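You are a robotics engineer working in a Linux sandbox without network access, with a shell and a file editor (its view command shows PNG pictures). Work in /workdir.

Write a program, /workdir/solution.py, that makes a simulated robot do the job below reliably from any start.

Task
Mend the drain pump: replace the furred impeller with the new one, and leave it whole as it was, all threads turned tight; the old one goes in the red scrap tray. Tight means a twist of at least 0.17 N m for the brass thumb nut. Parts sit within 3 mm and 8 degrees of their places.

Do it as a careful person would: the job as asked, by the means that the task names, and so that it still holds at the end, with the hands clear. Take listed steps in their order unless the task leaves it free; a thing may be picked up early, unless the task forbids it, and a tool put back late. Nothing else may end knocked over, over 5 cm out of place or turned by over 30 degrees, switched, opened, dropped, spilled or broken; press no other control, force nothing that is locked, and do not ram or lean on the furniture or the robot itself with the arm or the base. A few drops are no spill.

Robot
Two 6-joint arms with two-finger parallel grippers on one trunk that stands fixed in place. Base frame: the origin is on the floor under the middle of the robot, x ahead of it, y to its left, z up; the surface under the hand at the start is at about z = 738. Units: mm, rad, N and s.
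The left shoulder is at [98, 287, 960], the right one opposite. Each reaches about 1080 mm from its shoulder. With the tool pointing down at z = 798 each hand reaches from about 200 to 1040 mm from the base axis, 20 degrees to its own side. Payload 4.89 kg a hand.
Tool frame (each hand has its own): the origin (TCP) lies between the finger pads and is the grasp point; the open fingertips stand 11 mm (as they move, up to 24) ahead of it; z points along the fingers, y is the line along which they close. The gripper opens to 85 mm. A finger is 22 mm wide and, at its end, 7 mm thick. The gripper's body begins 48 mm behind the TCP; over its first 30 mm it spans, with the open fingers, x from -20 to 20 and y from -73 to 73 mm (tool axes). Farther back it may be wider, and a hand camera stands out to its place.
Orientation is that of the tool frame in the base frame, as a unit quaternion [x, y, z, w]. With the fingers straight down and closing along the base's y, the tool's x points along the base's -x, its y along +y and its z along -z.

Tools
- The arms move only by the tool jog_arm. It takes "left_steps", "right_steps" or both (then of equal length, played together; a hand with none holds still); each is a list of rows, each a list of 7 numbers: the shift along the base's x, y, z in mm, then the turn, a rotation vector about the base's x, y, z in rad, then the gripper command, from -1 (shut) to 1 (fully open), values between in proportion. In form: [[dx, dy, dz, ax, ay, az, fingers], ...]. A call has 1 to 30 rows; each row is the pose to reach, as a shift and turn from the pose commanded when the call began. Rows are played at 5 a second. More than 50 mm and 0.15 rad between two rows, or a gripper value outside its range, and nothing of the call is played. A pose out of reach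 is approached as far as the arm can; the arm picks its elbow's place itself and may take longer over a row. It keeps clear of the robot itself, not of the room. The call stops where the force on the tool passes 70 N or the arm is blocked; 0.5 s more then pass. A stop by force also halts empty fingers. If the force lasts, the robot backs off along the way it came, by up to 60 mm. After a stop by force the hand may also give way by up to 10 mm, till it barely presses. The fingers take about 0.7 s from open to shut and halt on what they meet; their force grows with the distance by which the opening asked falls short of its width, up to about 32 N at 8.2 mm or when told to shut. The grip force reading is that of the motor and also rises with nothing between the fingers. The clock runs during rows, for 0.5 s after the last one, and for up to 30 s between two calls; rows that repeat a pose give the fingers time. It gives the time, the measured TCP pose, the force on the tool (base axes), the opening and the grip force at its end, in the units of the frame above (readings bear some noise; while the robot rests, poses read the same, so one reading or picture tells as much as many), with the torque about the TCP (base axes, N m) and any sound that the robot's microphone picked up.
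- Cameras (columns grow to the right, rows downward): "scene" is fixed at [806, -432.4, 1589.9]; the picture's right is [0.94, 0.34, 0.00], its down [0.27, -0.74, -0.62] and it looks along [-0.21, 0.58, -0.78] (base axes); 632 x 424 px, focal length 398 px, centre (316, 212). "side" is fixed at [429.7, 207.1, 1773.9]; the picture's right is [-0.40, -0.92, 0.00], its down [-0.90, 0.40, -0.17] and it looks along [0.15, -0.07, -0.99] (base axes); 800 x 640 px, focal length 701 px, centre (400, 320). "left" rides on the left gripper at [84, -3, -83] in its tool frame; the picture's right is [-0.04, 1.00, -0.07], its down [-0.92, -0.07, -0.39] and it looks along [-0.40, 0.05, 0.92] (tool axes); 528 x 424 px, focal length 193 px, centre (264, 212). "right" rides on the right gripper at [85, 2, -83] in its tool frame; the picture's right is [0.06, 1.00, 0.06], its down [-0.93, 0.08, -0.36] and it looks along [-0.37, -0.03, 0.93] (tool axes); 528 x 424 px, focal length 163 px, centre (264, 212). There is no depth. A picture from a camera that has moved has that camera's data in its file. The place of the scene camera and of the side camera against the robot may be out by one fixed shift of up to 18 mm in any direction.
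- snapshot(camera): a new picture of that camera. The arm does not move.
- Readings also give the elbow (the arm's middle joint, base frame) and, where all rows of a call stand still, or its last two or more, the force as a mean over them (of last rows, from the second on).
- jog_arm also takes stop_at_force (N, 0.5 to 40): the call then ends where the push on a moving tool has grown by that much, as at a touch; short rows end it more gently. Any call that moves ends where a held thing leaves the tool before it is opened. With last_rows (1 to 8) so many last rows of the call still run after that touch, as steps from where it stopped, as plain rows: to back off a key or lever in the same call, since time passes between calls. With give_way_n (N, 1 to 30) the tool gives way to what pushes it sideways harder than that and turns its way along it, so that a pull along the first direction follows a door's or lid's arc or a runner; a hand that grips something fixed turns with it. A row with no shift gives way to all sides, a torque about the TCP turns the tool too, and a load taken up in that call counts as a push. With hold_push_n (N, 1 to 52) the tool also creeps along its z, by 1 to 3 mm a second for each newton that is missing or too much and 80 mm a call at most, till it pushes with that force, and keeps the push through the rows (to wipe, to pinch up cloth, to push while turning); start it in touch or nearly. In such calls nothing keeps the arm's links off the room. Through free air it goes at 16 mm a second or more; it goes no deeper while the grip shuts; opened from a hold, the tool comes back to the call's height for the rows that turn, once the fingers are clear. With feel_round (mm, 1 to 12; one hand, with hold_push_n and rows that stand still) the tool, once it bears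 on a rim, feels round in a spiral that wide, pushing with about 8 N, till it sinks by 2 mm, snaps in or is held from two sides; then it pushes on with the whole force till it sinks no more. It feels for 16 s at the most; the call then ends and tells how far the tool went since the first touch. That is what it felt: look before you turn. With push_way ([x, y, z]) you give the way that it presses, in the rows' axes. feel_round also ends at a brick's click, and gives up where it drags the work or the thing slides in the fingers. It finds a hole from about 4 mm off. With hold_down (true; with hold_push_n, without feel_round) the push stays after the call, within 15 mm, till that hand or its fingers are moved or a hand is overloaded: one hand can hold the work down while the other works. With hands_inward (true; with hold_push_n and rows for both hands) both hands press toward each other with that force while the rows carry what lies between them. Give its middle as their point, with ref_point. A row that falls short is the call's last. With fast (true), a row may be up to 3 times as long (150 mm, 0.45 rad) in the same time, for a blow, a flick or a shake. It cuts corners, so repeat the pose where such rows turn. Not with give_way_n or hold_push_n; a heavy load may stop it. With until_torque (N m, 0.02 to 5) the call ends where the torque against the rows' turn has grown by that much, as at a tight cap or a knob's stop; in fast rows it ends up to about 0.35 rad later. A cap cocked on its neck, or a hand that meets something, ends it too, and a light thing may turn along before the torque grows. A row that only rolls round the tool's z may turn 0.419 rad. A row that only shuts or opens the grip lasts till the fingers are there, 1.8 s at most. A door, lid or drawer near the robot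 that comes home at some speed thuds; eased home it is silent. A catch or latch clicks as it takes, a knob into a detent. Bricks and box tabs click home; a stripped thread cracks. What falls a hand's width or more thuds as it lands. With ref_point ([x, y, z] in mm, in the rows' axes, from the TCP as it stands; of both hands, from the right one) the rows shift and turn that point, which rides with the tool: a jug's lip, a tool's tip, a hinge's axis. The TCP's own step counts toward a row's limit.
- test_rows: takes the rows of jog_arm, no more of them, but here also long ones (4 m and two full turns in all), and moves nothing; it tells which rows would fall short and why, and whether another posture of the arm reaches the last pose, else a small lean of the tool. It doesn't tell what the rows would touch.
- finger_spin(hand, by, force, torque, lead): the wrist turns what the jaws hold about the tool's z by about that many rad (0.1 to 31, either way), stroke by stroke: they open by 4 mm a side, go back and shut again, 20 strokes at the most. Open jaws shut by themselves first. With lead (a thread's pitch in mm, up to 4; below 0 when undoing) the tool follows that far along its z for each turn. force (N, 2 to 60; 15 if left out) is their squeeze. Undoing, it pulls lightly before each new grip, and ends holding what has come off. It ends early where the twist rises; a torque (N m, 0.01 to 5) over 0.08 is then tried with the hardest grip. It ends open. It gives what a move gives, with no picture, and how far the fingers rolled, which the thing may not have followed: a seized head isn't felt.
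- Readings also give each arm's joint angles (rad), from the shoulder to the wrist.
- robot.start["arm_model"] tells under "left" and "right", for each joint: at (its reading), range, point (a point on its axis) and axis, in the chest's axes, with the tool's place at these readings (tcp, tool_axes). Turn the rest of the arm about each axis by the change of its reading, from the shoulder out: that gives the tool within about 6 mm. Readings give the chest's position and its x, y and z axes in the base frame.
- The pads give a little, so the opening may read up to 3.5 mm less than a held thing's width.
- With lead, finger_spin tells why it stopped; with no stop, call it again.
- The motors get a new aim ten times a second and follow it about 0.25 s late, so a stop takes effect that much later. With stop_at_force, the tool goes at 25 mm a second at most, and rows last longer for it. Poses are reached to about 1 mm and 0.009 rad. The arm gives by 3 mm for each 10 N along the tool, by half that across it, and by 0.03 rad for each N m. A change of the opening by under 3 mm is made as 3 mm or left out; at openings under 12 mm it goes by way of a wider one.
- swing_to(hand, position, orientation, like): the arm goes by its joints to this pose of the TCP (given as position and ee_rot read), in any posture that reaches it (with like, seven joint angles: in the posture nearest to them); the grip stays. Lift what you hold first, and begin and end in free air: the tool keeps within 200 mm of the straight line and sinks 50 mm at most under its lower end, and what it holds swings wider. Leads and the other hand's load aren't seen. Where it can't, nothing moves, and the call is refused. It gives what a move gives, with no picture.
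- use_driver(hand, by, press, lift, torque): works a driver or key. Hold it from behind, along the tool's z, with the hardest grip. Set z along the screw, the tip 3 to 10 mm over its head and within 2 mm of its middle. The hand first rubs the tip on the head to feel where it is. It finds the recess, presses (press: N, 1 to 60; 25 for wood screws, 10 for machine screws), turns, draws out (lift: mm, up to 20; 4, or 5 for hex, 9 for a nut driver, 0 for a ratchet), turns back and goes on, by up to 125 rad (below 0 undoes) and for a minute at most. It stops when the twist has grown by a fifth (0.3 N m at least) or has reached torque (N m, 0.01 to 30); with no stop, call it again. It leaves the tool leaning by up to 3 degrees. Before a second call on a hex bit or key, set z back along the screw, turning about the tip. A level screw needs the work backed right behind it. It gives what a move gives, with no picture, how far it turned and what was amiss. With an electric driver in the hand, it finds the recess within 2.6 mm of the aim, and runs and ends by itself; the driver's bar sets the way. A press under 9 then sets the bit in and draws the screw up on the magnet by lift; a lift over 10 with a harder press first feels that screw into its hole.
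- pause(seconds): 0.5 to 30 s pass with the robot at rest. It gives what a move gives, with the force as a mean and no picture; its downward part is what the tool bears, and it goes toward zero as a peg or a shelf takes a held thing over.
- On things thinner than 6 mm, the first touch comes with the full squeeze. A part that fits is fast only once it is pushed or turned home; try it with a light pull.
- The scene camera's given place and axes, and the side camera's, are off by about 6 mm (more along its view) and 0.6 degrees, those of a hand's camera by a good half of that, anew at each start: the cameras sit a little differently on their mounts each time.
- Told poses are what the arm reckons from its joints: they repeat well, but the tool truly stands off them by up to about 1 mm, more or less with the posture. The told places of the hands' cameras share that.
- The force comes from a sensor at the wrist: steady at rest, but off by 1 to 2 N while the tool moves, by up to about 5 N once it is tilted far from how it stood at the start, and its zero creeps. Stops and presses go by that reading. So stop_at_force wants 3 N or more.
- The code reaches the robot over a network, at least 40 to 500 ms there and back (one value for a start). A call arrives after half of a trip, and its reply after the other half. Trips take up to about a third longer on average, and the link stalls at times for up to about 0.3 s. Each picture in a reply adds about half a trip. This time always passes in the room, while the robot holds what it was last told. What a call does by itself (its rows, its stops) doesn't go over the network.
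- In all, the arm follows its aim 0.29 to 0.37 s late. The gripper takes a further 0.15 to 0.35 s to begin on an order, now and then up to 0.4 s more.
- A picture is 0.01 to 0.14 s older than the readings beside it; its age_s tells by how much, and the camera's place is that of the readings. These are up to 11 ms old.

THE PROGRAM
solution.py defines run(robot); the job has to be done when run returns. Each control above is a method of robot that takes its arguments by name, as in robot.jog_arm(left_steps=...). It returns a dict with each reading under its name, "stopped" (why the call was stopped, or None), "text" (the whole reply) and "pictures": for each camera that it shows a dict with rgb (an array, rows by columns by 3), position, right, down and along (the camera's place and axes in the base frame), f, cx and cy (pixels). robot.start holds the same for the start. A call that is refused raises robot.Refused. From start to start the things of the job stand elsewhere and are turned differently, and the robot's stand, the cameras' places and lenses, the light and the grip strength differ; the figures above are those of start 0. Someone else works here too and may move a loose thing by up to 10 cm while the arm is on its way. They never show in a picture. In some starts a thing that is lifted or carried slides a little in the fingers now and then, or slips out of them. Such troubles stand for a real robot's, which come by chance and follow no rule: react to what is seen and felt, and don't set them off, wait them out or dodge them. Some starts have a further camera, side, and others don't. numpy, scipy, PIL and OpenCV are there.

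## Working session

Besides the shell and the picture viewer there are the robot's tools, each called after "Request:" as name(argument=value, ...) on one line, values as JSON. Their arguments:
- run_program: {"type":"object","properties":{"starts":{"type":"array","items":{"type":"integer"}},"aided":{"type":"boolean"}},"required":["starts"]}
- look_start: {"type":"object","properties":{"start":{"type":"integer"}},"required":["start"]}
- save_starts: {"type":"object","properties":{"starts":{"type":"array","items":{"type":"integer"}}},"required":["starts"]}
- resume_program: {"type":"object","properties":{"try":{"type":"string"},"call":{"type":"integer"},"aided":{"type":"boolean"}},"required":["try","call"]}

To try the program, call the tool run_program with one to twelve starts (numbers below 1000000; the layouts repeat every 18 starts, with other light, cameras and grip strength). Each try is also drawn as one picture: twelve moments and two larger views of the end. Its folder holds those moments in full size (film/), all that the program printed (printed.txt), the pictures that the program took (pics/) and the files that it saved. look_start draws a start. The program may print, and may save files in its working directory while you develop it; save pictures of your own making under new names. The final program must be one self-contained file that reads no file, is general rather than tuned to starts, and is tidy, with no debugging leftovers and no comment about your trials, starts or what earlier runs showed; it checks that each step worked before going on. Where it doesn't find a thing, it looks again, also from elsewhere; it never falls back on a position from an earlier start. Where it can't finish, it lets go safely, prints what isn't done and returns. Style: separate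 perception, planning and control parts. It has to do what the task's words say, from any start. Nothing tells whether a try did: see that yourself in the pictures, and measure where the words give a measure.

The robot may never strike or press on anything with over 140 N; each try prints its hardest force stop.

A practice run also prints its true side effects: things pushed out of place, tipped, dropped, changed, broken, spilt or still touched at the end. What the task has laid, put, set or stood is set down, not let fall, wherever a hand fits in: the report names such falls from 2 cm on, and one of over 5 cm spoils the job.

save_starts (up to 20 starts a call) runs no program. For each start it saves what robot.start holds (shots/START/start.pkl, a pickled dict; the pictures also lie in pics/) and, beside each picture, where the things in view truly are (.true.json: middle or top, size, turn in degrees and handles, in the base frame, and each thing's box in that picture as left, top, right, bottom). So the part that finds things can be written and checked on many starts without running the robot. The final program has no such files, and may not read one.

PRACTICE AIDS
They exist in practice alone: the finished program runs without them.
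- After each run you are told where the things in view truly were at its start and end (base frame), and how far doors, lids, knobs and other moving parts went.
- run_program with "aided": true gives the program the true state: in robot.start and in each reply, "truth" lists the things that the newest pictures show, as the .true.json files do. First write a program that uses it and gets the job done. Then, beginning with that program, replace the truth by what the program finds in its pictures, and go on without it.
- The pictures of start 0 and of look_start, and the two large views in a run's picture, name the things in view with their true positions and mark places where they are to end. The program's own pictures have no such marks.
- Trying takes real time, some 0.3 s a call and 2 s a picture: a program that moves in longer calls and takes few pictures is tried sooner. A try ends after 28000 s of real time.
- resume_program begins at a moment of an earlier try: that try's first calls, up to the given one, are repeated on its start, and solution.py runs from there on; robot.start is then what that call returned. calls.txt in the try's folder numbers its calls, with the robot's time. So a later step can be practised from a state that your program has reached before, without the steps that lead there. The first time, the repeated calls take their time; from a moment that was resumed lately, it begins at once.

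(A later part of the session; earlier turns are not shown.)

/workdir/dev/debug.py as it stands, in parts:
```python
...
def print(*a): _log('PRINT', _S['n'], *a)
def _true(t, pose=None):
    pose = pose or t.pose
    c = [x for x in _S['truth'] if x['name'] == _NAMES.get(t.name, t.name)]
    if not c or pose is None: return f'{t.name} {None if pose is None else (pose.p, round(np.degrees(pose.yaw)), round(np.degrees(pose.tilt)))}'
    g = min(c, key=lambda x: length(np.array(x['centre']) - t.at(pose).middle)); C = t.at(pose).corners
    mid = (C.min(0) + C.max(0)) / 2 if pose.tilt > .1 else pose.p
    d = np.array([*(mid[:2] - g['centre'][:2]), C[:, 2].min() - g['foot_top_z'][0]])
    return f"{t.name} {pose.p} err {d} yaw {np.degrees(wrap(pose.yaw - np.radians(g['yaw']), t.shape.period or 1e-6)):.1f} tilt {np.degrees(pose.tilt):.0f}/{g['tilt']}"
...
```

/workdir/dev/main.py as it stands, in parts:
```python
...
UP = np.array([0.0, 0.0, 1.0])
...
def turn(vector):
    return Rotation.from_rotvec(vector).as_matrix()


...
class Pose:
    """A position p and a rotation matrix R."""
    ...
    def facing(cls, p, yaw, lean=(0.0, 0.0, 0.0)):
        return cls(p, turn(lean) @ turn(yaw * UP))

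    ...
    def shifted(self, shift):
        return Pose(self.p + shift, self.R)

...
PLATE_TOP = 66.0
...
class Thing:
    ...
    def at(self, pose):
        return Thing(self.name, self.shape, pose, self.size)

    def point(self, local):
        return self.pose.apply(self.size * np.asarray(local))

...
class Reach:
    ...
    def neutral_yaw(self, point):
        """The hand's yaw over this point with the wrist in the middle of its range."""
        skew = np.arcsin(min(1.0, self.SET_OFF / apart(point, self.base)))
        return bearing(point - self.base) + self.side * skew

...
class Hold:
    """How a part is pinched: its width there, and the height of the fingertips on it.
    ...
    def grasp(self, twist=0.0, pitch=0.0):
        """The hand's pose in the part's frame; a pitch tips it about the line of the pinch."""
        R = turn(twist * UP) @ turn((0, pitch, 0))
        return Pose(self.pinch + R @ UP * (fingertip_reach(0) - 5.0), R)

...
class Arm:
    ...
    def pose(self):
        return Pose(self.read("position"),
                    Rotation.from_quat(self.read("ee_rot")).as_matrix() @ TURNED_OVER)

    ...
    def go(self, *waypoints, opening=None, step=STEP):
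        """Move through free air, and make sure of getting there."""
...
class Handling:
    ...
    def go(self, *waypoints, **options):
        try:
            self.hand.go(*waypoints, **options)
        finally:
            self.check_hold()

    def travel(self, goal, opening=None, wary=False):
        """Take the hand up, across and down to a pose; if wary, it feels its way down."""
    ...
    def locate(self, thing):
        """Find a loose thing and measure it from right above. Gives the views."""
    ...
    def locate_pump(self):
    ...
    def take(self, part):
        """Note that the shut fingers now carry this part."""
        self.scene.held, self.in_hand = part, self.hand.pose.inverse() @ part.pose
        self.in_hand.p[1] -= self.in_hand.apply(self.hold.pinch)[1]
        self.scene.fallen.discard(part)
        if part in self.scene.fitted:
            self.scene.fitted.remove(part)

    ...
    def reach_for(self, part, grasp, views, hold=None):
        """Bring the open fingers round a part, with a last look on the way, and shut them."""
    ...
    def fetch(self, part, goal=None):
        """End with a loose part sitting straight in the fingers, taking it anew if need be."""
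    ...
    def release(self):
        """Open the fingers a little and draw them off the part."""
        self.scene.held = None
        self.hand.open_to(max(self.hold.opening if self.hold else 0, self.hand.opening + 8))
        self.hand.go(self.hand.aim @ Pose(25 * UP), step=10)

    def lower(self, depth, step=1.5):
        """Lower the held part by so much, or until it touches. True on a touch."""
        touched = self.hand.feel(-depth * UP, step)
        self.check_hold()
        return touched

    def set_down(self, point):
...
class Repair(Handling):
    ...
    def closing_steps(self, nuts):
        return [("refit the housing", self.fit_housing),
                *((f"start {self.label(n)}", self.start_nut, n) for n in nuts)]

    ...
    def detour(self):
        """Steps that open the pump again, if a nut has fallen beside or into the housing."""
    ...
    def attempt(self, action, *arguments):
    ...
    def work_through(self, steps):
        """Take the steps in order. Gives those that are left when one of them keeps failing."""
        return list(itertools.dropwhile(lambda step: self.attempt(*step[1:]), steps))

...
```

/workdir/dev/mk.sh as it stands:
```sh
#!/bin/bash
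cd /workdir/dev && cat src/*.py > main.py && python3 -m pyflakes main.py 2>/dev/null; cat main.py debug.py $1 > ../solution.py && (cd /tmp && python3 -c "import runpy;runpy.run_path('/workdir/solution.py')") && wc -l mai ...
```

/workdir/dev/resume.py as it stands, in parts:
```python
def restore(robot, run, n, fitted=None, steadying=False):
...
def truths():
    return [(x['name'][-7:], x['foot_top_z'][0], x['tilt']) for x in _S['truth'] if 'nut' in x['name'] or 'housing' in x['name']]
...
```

```bash
cd /workdir/dev && cat > x9.py <<'EOF'
def lay(job, nut, point, yaw):
    """Practice only: put a nut down on its side, its axis along yaw."""
    sc, hand = job.scene, job.hand
    views = job.locate(nut); hold = Hold(nut)
    g = Pose.facing(nut.pose.p, hand.reach.neutral_yaw(nut.pose.p) + 2.2) @ hold.grasp(0, 0.8)
    job.reach_for(nut, g, views, hold); job.take(nut); job.go(hand.aim.shifted(25 * UP), step=10)
    R = turn(yaw * UP) @ turn((0, -0.72, 0)); goal = Pose(point, R)
    goal = goal.shifted(point - nut.at(goal @ job.in_hand).middle)
    goal = goal.shifted((point[2] - nut.at(goal @ job.in_hand).lowest) * UP)
    job.travel(goal.shifted(30 * UP)); job.lower(40); job.release(); sc.fallen.add(nut)
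@guarded
def run(robot):
    job = restore(robot, '025_start162224', 333); sc = job.scene; a, b, c = sc.nuts
    for yaw in (0.3, 1.5):
        job.attempt(lay, job, c, np.array([620, 270, sc.floor]), yaw)
        job.failed_grasps = [Pose(0 * UP)] * 2
        print('ends', job.attempt(job.put_aside, c), _true(c))
    def plate():
        job.locate_pump(); job.fetch(b); job.set_down(np.array([793.6, 126.2, sc.motor.point(PLATE_TOP * UP)[2]])); sc.fallen.add(b)
    job.attempt(plate)
    steps = job.work_through(job.closing_steps([a, b]))
    print('left', [s[0] for s in steps], truths())
    print('left', job.work_through(job.detour() + steps), truths())
EOF
./mk.sh "resume.py x9.py"
```

```text
2059 main.py
```

Request:
resume_program(try="025_start162224", call=333, aided=true)

```text
start 162224: the program ran to its end; ended at 2579 s after 769 calls; force stops 0; side effects: drain motor is still touched; picture: runs/031_start162224/film.png
truly, at the start (base frame, mm): pump motor middle [751.0, 113.0, 803.0], turned -104.0 degrees; pump housing middle [751.0, 113.0, 842.0], turned -104.0 degrees; new impeller middle [751.0, -26.0, 759.0], turned -17.0 degrees; brass thumb nut middle [798.0, 101.0, 857.0], turned -111.0 degrees; brass thumb nut middle [738.0, 159.0, 857.0], turned -65.0 degrees; brass thumb nut middle [717.0, 78.0, 856.0], turned 180.0 degrees; furred impeller middle [751.0, 113.0, 831.0], turned -104.0 degrees; drain scrap top [795.0, -160.0, 751.0], turned -3.0 degrees; red scrap tray middle [795.0, -160.0, 760.0], turned -3.0 degrees; yellow t-shirt middle [768.0, -438.0, 767.0], its own corners (two of the hem, then the upper outer ends) [[691.0, -459.0, 737.0], [760.0, -436.0, 737.0], [836.0, -524.0, 736.0], [698.0, -375.0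, 736.0]], the middle of its top edge [854.0, -442.0, 740.0], 21% lying open; drain pump work board middle [760.0, 159.0, 741.0], turned -76.0 degrees
truly, at the end (base frame, mm): pump motor middle [754.0, 115.0, 803.0], turned -104.0 degrees; pump housing middle [754.0, 116.0, 842.0], turned -104.0 degrees; new impeller middle [754.0, 115.0, 831.0], turned -14.0 degrees; brass thumb nut middle [800.0, 104.0, 859.0], turned -151.0 degrees; brass thumb nut middle [740.0, 162.0, 859.0], turned 166.0 degrees; brass thumb nut middle [703.0, 387.0, 756.0], turned 9.0 degrees; furred impeller middle [792.0, -152.0, 763.0], turned 39.0 degrees; drain scrap top [797.0, -158.0, 751.0], turned -3.0 degrees; drain pump work board middle [762.0, 161.0, 741.0], turned -76.0 degrees; red scrap tray middle [797.0, -158.0, 760.0], turned -3.0 degrees; drain pump leaflet middle [1020.0, 292.0, 868.0], turned -78.0 degrees
430 ends True thumb nut [690.7 382.6 746.3] err [-0.3  0.6 -0.7] yaw 0.0 tilt 0/0
527 ends True thumb nut [701.8 386.8 746.2] err [-0.2  0.8 -0.8] yaw 0.0 tilt 0/0
612 setback: the thumb nut slipped out of the fingers
727 setback: the hand can't get at the thumb nut
741 setback: the hand can't get at the thumb nut
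755 setback: the hand can't get at the thumb nut
769 setback: the hand can't get at the thumb nut
783 setback: the hand can't get at the thumb nut
797 setback: the hand can't get at the thumb nut
811 setback: the hand can't get at the thumb nut
825 setback: the hand can't get at the thumb nut
827 left ['start thumb nut 2'] [('housing', 816.0, 0), ('umb nut', 850.0, 0), ('umb nut', 816.0, 0), ('umb nut', 747.0, 0)]
1013 setback: the thumb nut slipped out of the fingers
1102 left [] [('housing', 816.0, 0), ('umb nut', 850.0, 0), ('umb nut', 882.0, 2), ('umb nut', 747.0, 0)]
```

```bash
cd /workdir/dev && ./mk.sh && cp main.py ../solution.py && rm -rf src_032 && cp -r src src_032 && awk 'length>100{print FILENAME":"FNR": "$0}' ../solution.py; grep -n -i -E 'truth|debug|open\(|pickle|trial' ../solution.py; tail -28 ../solution.py; md5sum ../solution.py
```

```text
2059 main.py
                self.quietly(self.recover)
        return False

    def quietly(self, action, *arguments):
        try:
            action(*arguments)
        except (Setback, self.robot.Refused) as setback:
            print(f"setback: {setback}")

    def work_through(self, steps):
        """Take the steps in order. Gives those that are left when one of them keeps failing."""
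        return list(itertools.dropwhile(lambda step: self.attempt(*step[1:]), steps))

    def run(self):
        steps = self.work_through(self.steps())
        if self.detour():
            steps = self.work_through(self.detour() + steps)
        self.attempt(self.park)
        self.quietly(self.stop_steadying)
        self.attempt(self.withdraw, self.hand)
        if steps:
            print("not done: " + "; ".join(step[0] for step in steps))
        else:
            print("done: new impeller fitted, pump closed and tight, old impeller in the tray")


def run(robot):
    Repair(robot).run()
0760541923e1a9dd90a6139075022968  ../solution.py
```

Request:
run_program(starts=[244434,264253,284252,302451,322450,324449,344430,364430,384434,404433,424426,444246])

```text
start 244434: the program ran to its end; ended at 1329 s after 711 calls; force stops 0; side effects: none; picture: runs/032_start244434/film.png
truly, at the start (base frame, mm): pump motor middle [740.0, 179.0, 804.0], turned -114.0 degrees; pump housing middle [740.0, 179.0, 843.0], turned -114.0 degrees; new impeller middle [666.0, -108.0, 760.0], turned 69.0 degrees; brass thumb nut middle [784.0, 159.0, 856.0], turned -114.0 degrees; brass thumb nut middle [735.0, 228.0, 856.0], turned -114.0 degrees; brass thumb nut middle [701.0, 151.0, 857.0], turned 97.0 degrees; drain scrap top [664.0, -223.0, 751.0], turned 70.0 degrees; red scrap tray middle [664.0, -223.0, 760.0], turned 70.0 degrees; drain pump work board middle [731.0, 86.0, 741.0], turned -94.0 degrees
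truly, at the end (base frame, mm): pump motor middle [742.0, 180.0, 804.0], turned -115.0 degrees; pump housing middle [743.0, 179.0, 843.0], turned -115.0 degrees; new impeller middle [742.0, 180.0, 831.0], turned 65.0 degrees; brass thumb nut middle [786.0, 160.0, 856.0], turned 129.0 degrees; brass thumb nut middle [737.0, 228.0, 856.0], turned -153.0 degrees; brass thumb nut middle [702.0, 152.0, 856.0], turned 32.0 degrees; furred impeller middle [659.0, -216.0, 764.0], turned 44.0 degrees; drain scrap top [665.0, -222.0, 751.0], turned 70.0 degrees; yellow t-shirt middle [553.0, -533.0, 767.0], its own corners (two of the hem, then the upper outer ends) [[473.0, -531.0, 737.0], [546.0, -529.0, 737.0], [593.0, -636.0, 737.0], [505.0, -452.0, 737.0]], the middle of its top edge [634.0, -563.0, 740.0], 21% lying open; folded blue t-shirt middle [469.0, -813.0, 767.0], turned -94.0 degrees; folded white t-shirt middle [479.0, -810.0, 745.0], turned -97.0 degrees
done: new impeller fitted, pump closed and tight, old impeller in the tray

start 264253: the program ran to its end; ended at 1527 s after 873 calls; force stops 0; side effects: none; picture: runs/032_start264253/film.png
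truly, at the start (base frame, mm): pump motor middle [689.0, 284.0, 818.0], turned -66.0 degrees; pump housing middle [689.0, 284.0, 858.0], turned -66.0 degrees; new impeller middle [556.0, 237.0, 773.0], turned -161.0 degrees; brass thumb nut middle [735.0, 305.0, 872.0], turned -66.0 degrees; brass thumb nut middle [649.0, 314.0, 872.0], turned -66.0 degrees; brass thumb nut middle [684.0, 235.0, 873.0], turned 170.0 degrees; furred impeller middle [689.0, 284.0, 847.0], turned -66.0 degrees; drain scrap top [723.0, -96.0, 764.0], turned -138.0 degrees; red scrap tray middle [723.0, -96.0, 773.0], turned -138.0 degrees; drain pump work board middle [689.0, 228.0, 754.0], turned -81.0 degrees
truly, at the end (base frame, mm): pump motor middle [688.0, 287.0, 818.0], turned -65.0 degrees; pump housing middle [687.0, 287.0, 858.0], turned -65.0 degrees; new impeller middle [688.0, 287.0, 847.0], turned -155.0 degrees; brass thumb nut middle [733.0, 308.0, 872.0], turned 128.0 degrees; brass thumb nut middle [647.0, 315.0, 872.0], turned 165.0 degrees; brass thumb nut middle [684.0, 237.0, 872.0], turned 46.0 degrees; furred impeller middle [713.0, -91.0, 777.0], turned 61.0 degrees; drain scrap top [723.0, -95.0, 764.0], turned -138.0 degrees; folded blue t-shirt middle [696.0, -642.0, 779.0], turned -78.0 degrees; folded white t-shirt middle [705.0, -636.0, 758.0], turned -80.0 degrees
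done: new impeller fitted, pump closed and tight, old impeller in the tray

start 284252: the program ran to its end; ended at 1456 s after 758 calls; force stops 0; side effects: none; picture: runs/032_start284252/film.png
truly, at the start (base frame, mm): pump motor middle [751.0, 77.0, 806.0], turned -101.0 degrees; pump housing middle [752.0, 77.0, 846.0], turned -101.0 degrees; new impeller middle [643.0, 81.0, 762.0], turned 85.0 degrees; brass thumb nut middle [799.0, 68.0, 860.0], turned 96.0 degrees; brass thumb nut middle [735.0, 123.0, 860.0], turned 90.0 degrees; brass thumb nut middle [720.0, 40.0, 860.0], turned -45.0 degrees; furred impeller middle [751.0, 77.0, 834.0], turned -101.0 degrees; drain scrap top [748.0, -141.0, 753.0], turned 108.0 degrees; red scrap tray middle [748.0, -141.0, 762.0], turned 108.0 degrees; yellow t-shirt middle [540.0, -521.0, 770.0], its own corners (two of the hem, then the upper outer ends) [[462.0, -508.0, 740.0], [534.0, -516.0, 740.0], [566.0, -628.0, 739.0], [504.0, -434.0, 739.0]], the middle of its top edge [617.0, -562.0, 743.0], 21% lying open; drain pump work board middle [793.0, 102.0, 744.0], turned -103.0 degrees
truly, at the end (base frame, mm): pump motor middle [753.0, 78.0, 806.0], turned -100.0 degrees; pump housing middle [755.0, 78.0, 846.0], turned -100.0 degrees; new impeller middle [753.0, 78.0, 834.0], turned 80.0 degrees; brass thumb nut middle [801.0, 69.0, 859.0], turned 172.0 degrees; brass thumb nut middle [737.0, 124.0, 859.0], turned -110.0 degrees; brass thumb nut middle [722.0, 41.0, 859.0], turned 136.0 degrees; furred impeller middle [741.0, -135.0, 766.0], turned 43.0 degrees; drain scrap top [749.0, -141.0, 753.0], turned 108.0 degrees; yellow t-shirt middle [540.0, -521.0, 770.0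], its own corners (two of the hem, then the upper outer ends) [[462.0, -508.0, 740.0], [534.0, -516.0, 740.0], [566.0, -628.0, 739.0], [504.0, -434.0, 739.0]], the middle of its top edge [617.0, -562.0, 743.0], 21% lying open; folded blue t-shirt middle [420.0, -787.0, 769.0], turned -102.0 degrees; folded white t-shirt middle [430.0, -785.0, 748.0], turned -104.0 degrees
done: new impeller fitted, pump closed and tight, old impeller in the tray

start 302451: the program ran to its end; ended at 1529 s after 864 calls; force stops 0; side effects: none; picture: runs/032_start302451/film.png
truly, at the start (base frame, mm): pump motor middle [657.0, 285.0, 816.0], turned -62.0 degrees; pump housing middle [657.0, 285.0, 854.0], turned -62.0 degrees; new impeller middle [658.0, 28.0, 773.0], turned 80.0 degrees; brass thumb nut middle [698.0, 307.0, 868.0], turned 9.0 degrees; brass thumb nut middle [617.0, 310.0, 867.0], turned 50.0 degrees; brass thumb nut middle [655.0, 238.0, 867.0], turned 43.0 degrees; furred impeller middle [657.0, 285.0, 843.0], turned -62.0 degrees; drain scrap top [767.0, -80.0, 765.0], turned -113.0 degrees; red scrap tray middle [767.0, -80.0, 774.0], turned -113.0 degrees; drain pump work board middle [713.0, 162.0, 755.0], turned -82.0 degrees
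truly, at the end (base frame, mm): pump motor middle [659.0, 286.0, 816.0], turned -63.0 degrees; pump housing middle [659.0, 286.0, 854.0], turned -64.0 degrees; new impeller middle [659.0, 286.0, 843.0], turned 117.0 degrees; brass thumb nut middle [701.0, 307.0, 867.0], turned -89.0 degrees; brass thumb nut middle [620.0, 311.0, 867.0], turned 53.0 degrees; brass thumb nut middle [657.0, 239.0, 867.0], turned -69.0 degrees; furred impeller middle [761.0, -75.0, 777.0], turned 77.0 degrees; drain scrap top [768.0, -80.0, 765.0], turned -113.0 degrees; yellow t-shirt middle [673.0, -522.0, 781.0], its own corners (two of the hem, then the upper outer ends) [[595.0, -535.0, 751.0], [665.0, -519.0, 751.0], [732.0, -615.0, 750.0], [610.0, -452.0, 750.0]], the middle of its top edge [758.0, -535.0, 754.0], 21% lying open
done: new impeller fitted, pump closed and tight, old impeller in the tray

start 322450: the program ran to its end; ended at 1621 s after 968 calls; force stops 0; side effects: none; picture: runs/032_start322450/film.png
truly, at the start (base frame, mm): pump motor middle [820.0, 144.0, 805.0], turned -49.0 degrees; pump housing middle [820.0, 144.0, 843.0], turned -49.0 degrees; new impeller middle [642.0, 137.0, 762.0], turned 105.0 degrees; brass thumb nut middle [855.0, 175.0, 856.0], turned 103.0 degrees; brass thumb nut middle [775.0, 159.0, 856.0], turned -27.0 degrees; brass thumb nut middle [829.0, 98.0, 857.0], turned 171.0 degrees; furred impeller middle [820.0, 144.0, 831.0], turned -49.0 degrees; drain scrap top [697.0, -166.0, 754.0], turned -18.0 degrees; red scrap tray middle [697.0, -166.0, 763.0], turned -18.0 degrees; drain pump work board middle [795.0, 113.0, 744.0], turned -102.0 degrees
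truly, at the end (base frame, mm): pump motor middle [822.0, 146.0, 805.0], turned -49.0 degrees; pump housing middle [823.0, 147.0, 843.0], turned -48.0 degrees; new impeller middle [822.0, 146.0, 831.0], turned 131.0 degrees; brass thumb nut middle [857.0, 177.0, 856.0], turned 95.0 degrees; brass thumb nut middle [777.0, 161.0, 856.0], turned -83.0 degrees; brass thumb nut middle [831.0, 100.0, 856.0], turned -158.0 degrees; furred impeller middle [692.0, -158.0, 766.0], turned 63.0 degrees; drain scrap top [698.0, -165.0, 754.0], turned -18.0 degrees; yellow t-shirt middle [519.0, -527.0, 770.0], its own corners (two of the hem, then the upper outer ends) [[440.0, -514.0, 740.0], [513.0, -522.0, 739.0], [545.0, -634.0, 739.0], [482.0, -440.0, 739.0]], the middle of its top edge [595.0, -567.0, 743.0], 21% lying open; folded blue t-shirt middle [399.0, -793.0, 769.0], turned -101.0 degrees; folded white t-shirt middle [410.0, -792.0, 748.0], turned -104.0 degrees
done: new impeller fitted, pump closed and tight, old impeller in the tray

start 324449: the program ran to its end; ended at 1799 s after 875 calls; force stops 0; side effects: none; picture: runs/032_start324449/film.png
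truly, at the start (base frame, mm): pump motor middle [717.0, 39.0, 811.0], turned -83.0 degrees; pump housing middle [717.0, 39.0, 849.0], turned -83.0 degrees; new impeller middle [616.0, -198.0, 768.0], turned 172.0 degrees; brass thumb nut middle [764.0, 45.0, 862.0], turned -83.0 degrees; brass thumb nut middle [688.0, 76.0, 862.0], turned -83.0 degrees; brass thumb nut middle [699.0, -5.0, 863.0], turned 92.0 degrees; furred impeller middle [717.0, 39.0, 838.0], turned -83.0 degrees; drain scrap top [660.0, -311.0, 759.0], turned 137.0 degrees; red scrap tray middle [660.0, -311.0, 768.0], turned 137.0 degrees; yellow t-shirt middle [466.0, -635.0, 776.0], its own corners (two of the hem, then the upper outer ends) [[388.0, -621.0, 745.0], [461.0, -629.0, 745.0], [491.0, -742.0, 745.0], [431.0, -547.0, 745.0]], the middle of its top edge [542.0, -676.0, 749.0], 21% lying open; drain pump work board middle [750.0, -6.0, 750.0], turned -103.0 degrees
truly, at the end (base frame, mm): pump motor middle [719.0, 39.0, 811.0], turned -83.0 degrees; pump housing middle [720.0, 39.0, 849.0], turned -83.0 degrees; new impeller middle [719.0, 39.0, 838.0], turned -173.0 degrees; brass thumb nut middle [766.0, 45.0, 862.0], turned -74.0 degrees; brass thumb nut middle [690.0, 77.0, 862.0], turned -79.0 degrees; brass thumb nut middle [701.0, -5.0, 862.0], turned 165.0 degrees; furred impeller middle [655.0, -299.0, 772.0], turned 48.0 degrees; drain scrap top [662.0, -310.0, 759.0], turned 137.0 degrees; yellow t-shirt middle [466.0, -635.0, 776.0], its own corners (two of the hem, then the upper outer ends) [[388.0, -621.0, 745.0], [461.0, -629.0, 745.0], [491.0, -742.0, 745.0], [431.0, -547.0, 745.0]], the middle of its top edge [542.0, -676.0, 749.0], 21% lying open
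done: new impeller fitted, pump closed and tight, old impeller in the tray

start 344430: the program ran to its end; ended at 1689 s after 926 calls; force stops 0; side effects: none; picture: runs/032_start344430/film.png
truly, at the start (base frame, mm): pump motor middle [647.0, 312.0, 803.0], turned -79.0 degrees; pump housing middle [647.0, 313.0, 841.0], turned -79.0 degrees; new impeller middle [577.0, 187.0, 761.0], turned -138.0 degrees; brass thumb nut middle [692.0, 321.0, 854.0], turned -141.0 degrees; brass thumb nut middle [616.0, 347.0, 854.0], turned -78.0 degrees; brass thumb nut middle [632.0, 268.0, 855.0], turned -176.0 degrees; furred impeller middle [647.0, 312.0, 830.0], turned -79.0 degrees; drain scrap top [674.0, -147.0, 753.0], turned -146.0 degrees; red scrap tray middle [674.0, -147.0, 762.0], turned -146.0 degrees; drain pump work board middle [702.0, 185.0, 743.0], turned -89.0 degrees
truly, at the end (base frame, mm): pump motor middle [650.0, 315.0, 803.0], turned -79.0 degrees; pump housing middle [649.0, 315.0, 841.0], turned -79.0 degrees; new impeller middle [650.0, 315.0, 830.0], turned -169.0 degrees; brass thumb nut middle [695.0, 324.0, 854.0], turned -125.0 degrees; brass thumb nut middle [619.0, 350.0, 854.0], turned -158.0 degrees; brass thumb nut middle [635.0, 271.0, 854.0], turned 80.0 degrees; furred impeller middle [669.0, -140.0, 765.0], turned 44.0 degrees; drain scrap top [675.0, -145.0, 753.0], turned -146.0 degrees; yellow t-shirt middle [573.0, -445.0, 769.0], its own corners (two of the hem, then the upper outer ends) [[494.0, -448.0, 739.0], [566.0, -441.0, 739.0], [621.0, -544.0, 739.0], [519.0, -367.0, 739.0]], the middle of its top edge [656.0, -468.0, 742.0], 21% lying open; folded blue t-shirt middle [511.0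, -730.0, 769.0], turned -89.0 degrees; folded white t-shirt middle [521.0, -726.0, 747.0], turned -92.0 degrees
setback: the thumb nut slipped out of the fingers
setback: the thumb nut slipped out of the fingers
done: new impeller fitted, pump closed and tight, old impeller in the tray

start 364430: the program ran to its end; ended at 2139 s after 1077 calls; force stops 0; side effects: none; picture: runs/032_start364430/film.png
truly, at the start (base frame, mm): pump motor middle [702.0, -46.0, 815.0], turned -67.0 degrees; pump housing middle [702.0, -46.0, 853.0], turned -67.0 degrees; new impeller middle [598.0, -68.0, 772.0], turned -26.0 degrees; brass thumb nut middle [746.0, -27.0, 867.0], turned -131.0 degrees; brass thumb nut middle [664.0, -18.0, 867.0], turned -37.0 degrees; brass thumb nut middle [697.0, -93.0, 868.0], turned -31.0 degrees; furred impeller middle [702.0, -46.0, 842.0], turned -67.0 degrees; drain scrap top [618.0, -312.0, 764.0], turned 158.0 degrees; red scrap tray middle [618.0, -312.0, 773.0], turned 158.0 degrees; drain pump work board middle [702.0, 7.0, 754.0], turned -97.0 degrees; yellow t-shirt middle [480.0, -651.0, 780.0], its own corners (two of the hem, then the upper outer ends) [[401.0, -644.0, 750.0], [474.0, -647.0, 750.0], [514.0, -756.0, 749.0], [438.0, -567.0, 749.0]], the middle of its top edge [560.0, -686.0, 753.0], 21% lying open
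truly, at the end (base frame, mm): pump motor middle [703.0, -49.0, 815.0], turned -65.0 degrees; pump housing middle [703.0, -49.0, 853.0], turned -65.0 degrees; new impeller middle [703.0, -49.0, 842.0], turned -65.0 degrees; brass thumb nut middle [746.0, -28.0, 866.0], turned 84.0 degrees; brass thumb nut middle [664.0, -22.0, 866.0], turned -113.0 degrees; brass thumb nut middle [699.0, -96.0, 866.0], turned -136.0 degrees; furred impeller middle [614.0, -303.0, 776.0], turned 47.0 degrees; drain scrap top [620.0, -312.0, 764.0], turned 158.0 degrees; yellow t-shirt middle [480.0, -651.0, 780.0], its own corners (two of the hem, then the upper outer ends) [[401.0, -644.0, 750.0], [474.0, -647.0, 750.0], [514.0, -756.0, 749.0], [438.0, -567.0, 749.0]], the middle of its top edge [560.0, -686.0, 753.0], 21% lying open; red scrap tray middle [620.0, -312.0, 773.0], turned 158.0 degrees
setback: the thumb nut slipped out of the fingers
setback: the thumb nut slipped out of the fingers
setback: the thumb nut slipped out of the fingers
done: new impeller fitted, pump closed and tight, old impeller in the tray

start 384434: the program ran to its end; ended at 1396 s after 778 calls; force stops 0; side effects: none; picture: runs/032_start384434/film.png
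truly, at the start (base frame, mm): pump motor middle [751.0, 113.0, 803.0], turned -104.0 degrees; pump housing middle [751.0, 113.0, 842.0], turned -104.0 degrees; new impeller middle [751.0, -26.0, 759.0], turned -17.0 degrees; brass thumb nut middle [797.0, 101.0, 857.0], turned -111.0 degrees; brass thumb nut middle [738.0, 159.0, 857.0], turned -65.0 degrees; brass thumb nut middle [717.0, 79.0, 856.0], turned 180.0 degrees; furred impeller middle [751.0, 113.0, 831.0], turned -104.0 degrees; drain scrap top [795.0, -160.0, 751.0], turned -3.0 degrees; yellow t-shirt middle [768.0, -438.0, 767.0], its own corners (two of the hem, then the upper outer ends) [[691.0, -459.0, 737.0], [760.0, -436.0, 737.0], [837.0, -524.0, 736.0], [698.0, -374.0, 736.0]], the middle of its top edge [854.0, -442.0, 740.0], 21% lying open; red scrap tray middle [795.0, -160.0, 760.0], turned -3.0 degrees; drain pump work board middle [760.0, 159.0, 741.0], turned -76.0 degrees; drain pump leaflet middle [1020.0, 293.0, 868.0], turned -78.0 degrees
truly, at the end (base frame, mm): pump motor middle [754.0, 113.0, 803.0], turned -106.0 degrees; pump housing middle [755.0, 113.0, 842.0], turned -106.0 degrees; new impeller middle [754.0, 113.0, 831.0], turned -16.0 degrees; brass thumb nut middle [800.0, 100.0, 856.0], turned -19.0 degrees; brass thumb nut middle [742.0, 160.0, 856.0], turned 84.0 degrees; brass thumb nut middle [720.0, 79.0, 856.0], turned 9.0 degrees; furred impeller middle [791.0, -153.0, 763.0], turned 43.0 degrees; drain scrap top [796.0, -159.0, 751.0], turned -3.0 degrees
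done: new impeller fitted, pump closed and tight, old impeller in the tray

start 404433: the program ran to its end; ended at 1608 s after 918 calls; force stops 0; side effects: none; picture: runs/032_start404433/film.png
truly, at the start (base frame, mm): pump motor middle [769.0, 114.0, 813.0], turned -111.0 degrees; pump housing middle [770.0, 114.0, 852.0], turned -111.0 degrees; new impeller middle [620.0, -5.0, 766.0], turned -145.0 degrees; brass thumb nut middle [814.0, 97.0, 866.0], turned -170.0 degrees; brass thumb nut middle [762.0, 161.0, 865.0], turned -111.0 degrees; brass thumb nut middle [733.0, 84.0, 866.0], turned -12.0 degrees; furred impeller middle [769.0, 114.0, 841.0], turned -111.0 degrees; drain scrap top [818.0, -132.0, 762.0], turned -86.0 degrees; drain pump work board middle [780.0, 57.0, 752.0], turned -82.0 degrees; red scrap tray middle [818.0, -132.0, 771.0], turned -86.0 degrees
truly, at the end (base frame, mm): pump motor middle [770.0, 117.0, 813.0], turned -110.0 degrees; pump housing middle [771.0, 117.0, 852.0], turned -110.0 degrees; new impeller middle [770.0, 117.0, 841.0], turned -22.0 degrees; brass thumb nut middle [815.0, 101.0, 865.0], turned 25.0 degrees; brass thumb nut middle [762.0, 163.0, 865.0], turned -19.0 degrees; brass thumb nut middle [734.0, 86.0, 865.0], turned -152.0 degrees; furred impeller middle [814.0, -129.0, 774.0], turned 54.0 degrees; drain scrap top [820.0, -131.0, 762.0], turned -86.0 degrees
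setback: the housing is no longer where it was seen
done: new impeller fitted, pump closed and tight, old impeller in the tray

start 424426: the program ran to its end; ended at 1811 s after 919 calls; force stops 0; side effects: none; picture: runs/032_start424426/film.png
truly, at the start (base frame, mm): pump motor middle [748.0, -5.0, 801.0], turned -97.0 degrees; pump housing middle [748.0, -5.0, 841.0], turned -97.0 degrees; new impeller middle [571.0, 44.0, 752.0], turned -136.0 degrees; brass thumb nut middle [797.0, -11.0, 855.0], turned -97.0 degrees; brass thumb nut middle [728.0, 40.0, 855.0], turned -97.0 degrees; brass thumb nut middle [718.0, -45.0, 855.0], turned -97.0 degrees; furred impeller middle [748.0, -5.0, 829.0], turned -97.0 degrees; drain scrap top [680.0, -172.0, 747.0], turned -40.0 degrees; red scrap tray middle [680.0, -172.0, 756.0], turned -40.0 degrees; drain pump work board middle [734.0, 25.0, 737.0], turned -94.0 degrees
truly, at the end (base frame, mm): pump motor middle [751.0, -6.0, 801.0], turned -98.0 degrees; pump housing middle [751.0, -7.0, 841.0], turned -98.0 degrees; new impeller middle [751.0, -6.0, 829.0], turned 173.0 degrees; brass thumb nut middle [800.0, -13.0, 855.0], turned 174.0 degrees; brass thumb nut middle [732.0, 40.0, 855.0], turned -150.0 degrees; brass thumb nut middle [720.0, -45.0, 855.0], turned 37.0 degrees; furred impeller middle [675.0, -167.0, 760.0], turned 44.0 degrees; drain scrap top [682.0, -172.0, 747.0], turned -40.0 degrees; yellow t-shirt middle [551.0, -623.0, 763.0], its own corners (two of the hem, then the upper outer ends) [[472.0, -622.0, 732.0], [545.0, -619.0, 732.0], [593.0, -725.0, 732.0], [503.0, -542.0, 732.0]], the middle of its top edge [633.0, -652.0, 736.0], 21% lying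 open
setback: the thumb nut slipped out of the fingers
done: new impeller fitted, pump closed and tight, old impeller in the tray

start 444246: the program ran to its end; ended at 1605 s after 530 calls; force stops 0; side effects: drain new on the floor; picture: runs/032_start444246/film.png
truly, at the start (base frame, mm): pump motor middle [879.0, 88.0, 808.0], turned -118.0 degrees; pump housing middle [879.0, 87.0, 848.0], turned -118.0 degrees; new impeller middle [712.0, 62.0, 763.0], turned 28.0 degrees; brass thumb nut middle [923.0, 64.0, 863.0], turned -52.0 degrees; brass thumb nut middle [877.0, 137.0, 864.0], turned 143.0 degrees; brass thumb nut middle [837.0, 61.0, 863.0], turned -153.0 degrees; furred impeller middle [879.0, 88.0, 837.0], turned -118.0 degrees; drain scrap top [844.0, -174.0, 754.0], turned -19.0 degrees; red scrap tray middle [844.0, -174.0, 763.0], turned -19.0 degrees; drain pump work board middle [858.0, 108.0, 744.0], turned -86.0 degrees
truly, at the end (base frame, mm): pump motor middle [834.0, 118.0, 808.0], turned -117.0 degrees; pump housing middle [603.0, 239.0, 765.0], turned -105.0 degrees; new impeller middle [-285.0, -557.0, 12.0], turned -64.0 degrees; brass thumb nut middle [794.0, 300.0, 759.0], turned 30.0 degrees; brass thumb nut middle [821.0, 350.0, 759.0], turned -94.0 degrees; brass thumb nut middle [845.0, 273.0, 759.0], turned 4.0 degrees; furred impeller middle [840.0, -169.0, 767.0], turned 36.0 degrees; drain scrap top [844.0, -174.0, 754.0], turned -19.0 degrees
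setback: the left hand did not get where it was sent
setback: the new impeller can't be found
setback: the fingers met something on their way to the new impeller
setback: the fingers met something on their way to the new impeller
setback: the new impeller slipped out of the fingers
setback: the new impeller can't be found
setback: the new impeller can't be found
setback: the new impeller can't be found
setback: the new impeller can't be found
not done: fit the new impeller; refit the housing; start thumb nut 1; start thumb nut 2; start thumb nut 3; screw down thumb nut 1; screw down thumb nut 2; screw down thumb nut 3; tighten the thumb nuts; put the pump back in its place; check the pump; leave the furred impeller in the scrap tray
```

```bash
cd /workdir; md5sum solution.py dev/main.py; ls runs | tail -15; ls runs/032_start444246; cat runs/032_start444246/printed.txt; wc -l runs/032_start444246/calls.txt
```

```text
0760541923e1a9dd90a6139075022968  solution.py
0760541923e1a9dd90a6139075022968  dev/main.py
029_start162224
030_start162224
031_start162224
032_start244434
032_start264253
032_start284252
032_start302451
032_start322450
032_start324449
032_start344430
032_start364430
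032_start384434
032_start404433
032_start424426
032_start444246
calls.txt
film
film.png
pics
printed.txt
solution.py
setback: the left hand did not get where it was sent
setback: the new impeller can't be found
setback: the fingers met something on their way to the new impeller
setback: the fingers met something on their way to the new impeller
setback: the new impeller slipped out of the fingers
setback: the new impeller can't be found
setback: the new impeller can't be found
setback: the new impeller can't be found
setback: the new impeller can't be found
not done: fit the new impeller; refit the housing; start thumb nut 1; start thumb nut 2; start thumb nut 3; screw down thumb nut 1; screw down thumb nut 2; screw down thumb nut 3; tighten the thumb nuts; put the pump back in its place; check the pump; leave the furred impeller in the scrap tray
530 runs/032_start444246/calls.txt
```

View /workdir/runs/032_start444246/film.png

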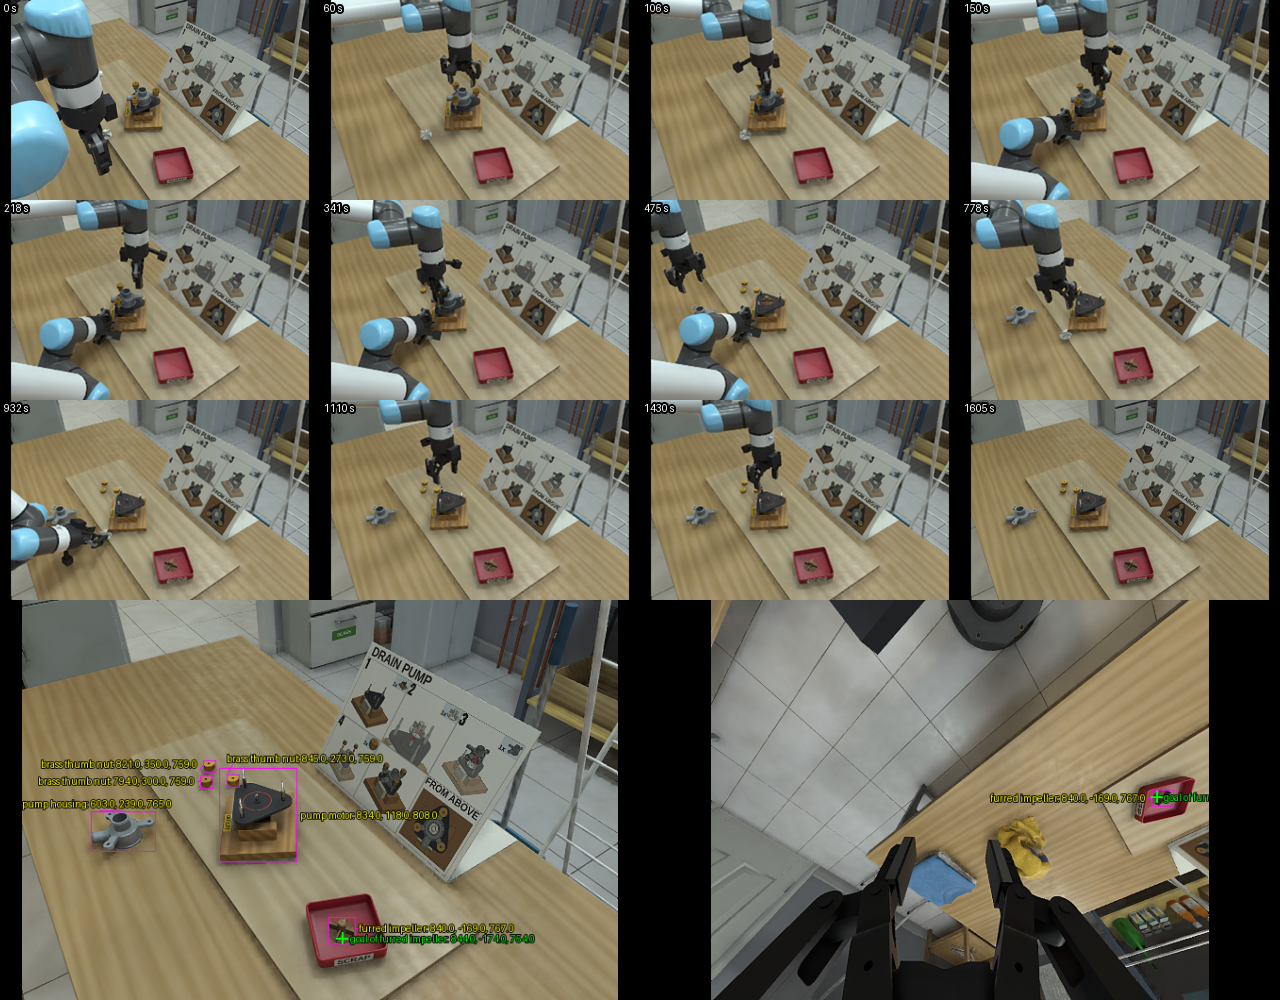

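```bash
cd /workdir; head -3 runs/032_start444246/calls.txt | cut -c1-300; awk 'NR>=195 && NR<=345' runs/032_start444246/calls.txt | cut -c1-170
```

```text
1 3.6 s jog_arm
2 23.8 s jog_arm
3 24.0 s snapshot
195 386.5 s jog_arm
196 388.7 s jog_arm
197 392.9 s jog_arm
198 394.3 s jog_arm
199 397.9 s jog_arm
200 399.4 s jog_arm
201 401.0 s jog_arm
202 402.8 s jog_arm
203 404.2 s jog_arm
204 407.2 s jog_arm
205 409.4 s jog_arm
206 412.4 s jog_arm
207 414.2 s jog_arm
208 415.8 s jog_arm
209 417.8 s jog_arm
210 420.4 s jog_arm
211 420.5 s snapshot
212 422.6 s jog_arm
213 422.8 s snapshot
214 424.7 s jog_arm
215 424.9 s snapshot
216 427.0 s jog_arm
217 427.1 s snapshot
218 429.5 s jog_arm
219 429.8 s snapshot
220 432.0 s jog_arm
221 432.2 s snapshot
222 434.6 s jog_arm
223 434.8 s snapshot
224 436.2 s jog_arm
225 438.6 s jog_arm
226 439.8 s jog_arm
227 441.9 s jog_arm
228 444.1 s jog_arm
229 446.5 s jog_arm
230 448.0 s jog_arm
231 451.4 s jog_arm
232 453.5 s jog_arm
233 458.1 s jog_arm
234 459.7 s jog_arm
235 461.2 s jog_arm
236 463.0 s jog_arm
237 465.0 s jog_arm
238 465.2 s snapshot
239 467.4 s jog_arm
240 467.5 s snapshot
241 475.4 s jog_arm
242 477.0 s jog_arm
243 483.6 s jog_arm
244 487.0 s jog_arm
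245 487.2 s snapshot
246 489.3 s jog_arm
247 489.5 s snapshot
248 493.3 s jog_arm
249 493.5 s snapshot
250 494.8 s jog_arm
251 497.2 s jog_arm
252 498.4 s jog_arm
253 499.9 s jog_arm
254 505.8 s jog_arm
255 508.1 s jog_arm
256 510.2 s jog_arm
257 514.0 s jog_arm
258 517.5 s jog_arm
259 520.5 s jog_arm
260 523.2 s jog_arm
261 524.0 s jog_arm
262 526.3 s jog_arm
263 527.8 s jog_arm
264 533.7 s jog_arm
265 535.1 s jog_arm
266 539.5 s jog_arm
267 539.7 s snapshot
268 541.8 s jog_arm
269 542.0 s snapshot
270 543.9 s jog_arm
271 546.3 s jog_arm
272 548.5 s jog_arm
273 550.6 s jog_arm
274 552.0 s jog_arm
275 553.6 s jog_arm
276 555.6 s jog_arm
277 557.6 s jog_arm
278 557.8 s snapshot
279 559.9 s jog_arm
280 560.2 s snapshot
281 563.6 s jog_arm
282 563.8 s snapshot
283 565.8 s jog_arm
284 566.0 s snapshot
285 568.1 s jog_arm
286 568.2 s snapshot
287 570.3 s jog_arm
288 570.5 s snapshot
289 578.2 s jog_arm
290 580.1 s jog_arm
291 580.3 s snapshot
292 582.4 s jog_arm
293 582.5 s snapshot
294 585.6 s jog_arm
295 585.8 s snapshot
296 587.9 s jog_arm
297 588.0 s snapshot
298 593.3 s jog_arm
299 595.3 s jog_arm
300 595.5 s snapshot
301 597.6 s jog_arm
302 597.7 s snapshot
303 601.1 s jog_arm
304 601.3 s snapshot
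305 603.4 s jog_arm
306 603.6 s snapshot
307 607.3 s jog_arm
308 607.5 s snapshot
309 609.6 s jog_arm
310 609.8 s snapshot
311 615.3 s jog_arm
312 618.9 s jog_arm
313 619.1 s snapshot
314 621.2 s jog_arm
315 621.3 s snapshot
316 626.0 s jog_arm
317 626.2 s snapshot
318 628.3 s jog_arm
319 628.6 s snapshot
320 635.0 s jog_arm
321 636.6 s jog_arm
322 637.8 s jog_arm
323 638.0 s snapshot
324 640.1 s jog_arm
325 640.3 s snapshot
326 642.3 s jog_arm
327 642.5 s snapshot
328 644.6 s jog_arm
329 644.8 s snapshot
330 676.8 s jog_arm
331 677.0 s snapshot
332 678.9 s jog_arm
333 679.1 s snapshot
334 681.0 s jog_arm
335 681.2 s snapshot
336 683.1 s jog_arm
337 683.3 s snapshot
338 714.8 s jog_arm
339 717.3 s jog_arm
340 724.1 s jog_arm
341 725.7 s jog_arm
342 725.8 s snapshot
343 727.2 s jog_arm
344 729.1 s jog_arm
345 730.6 s jog_arm
```

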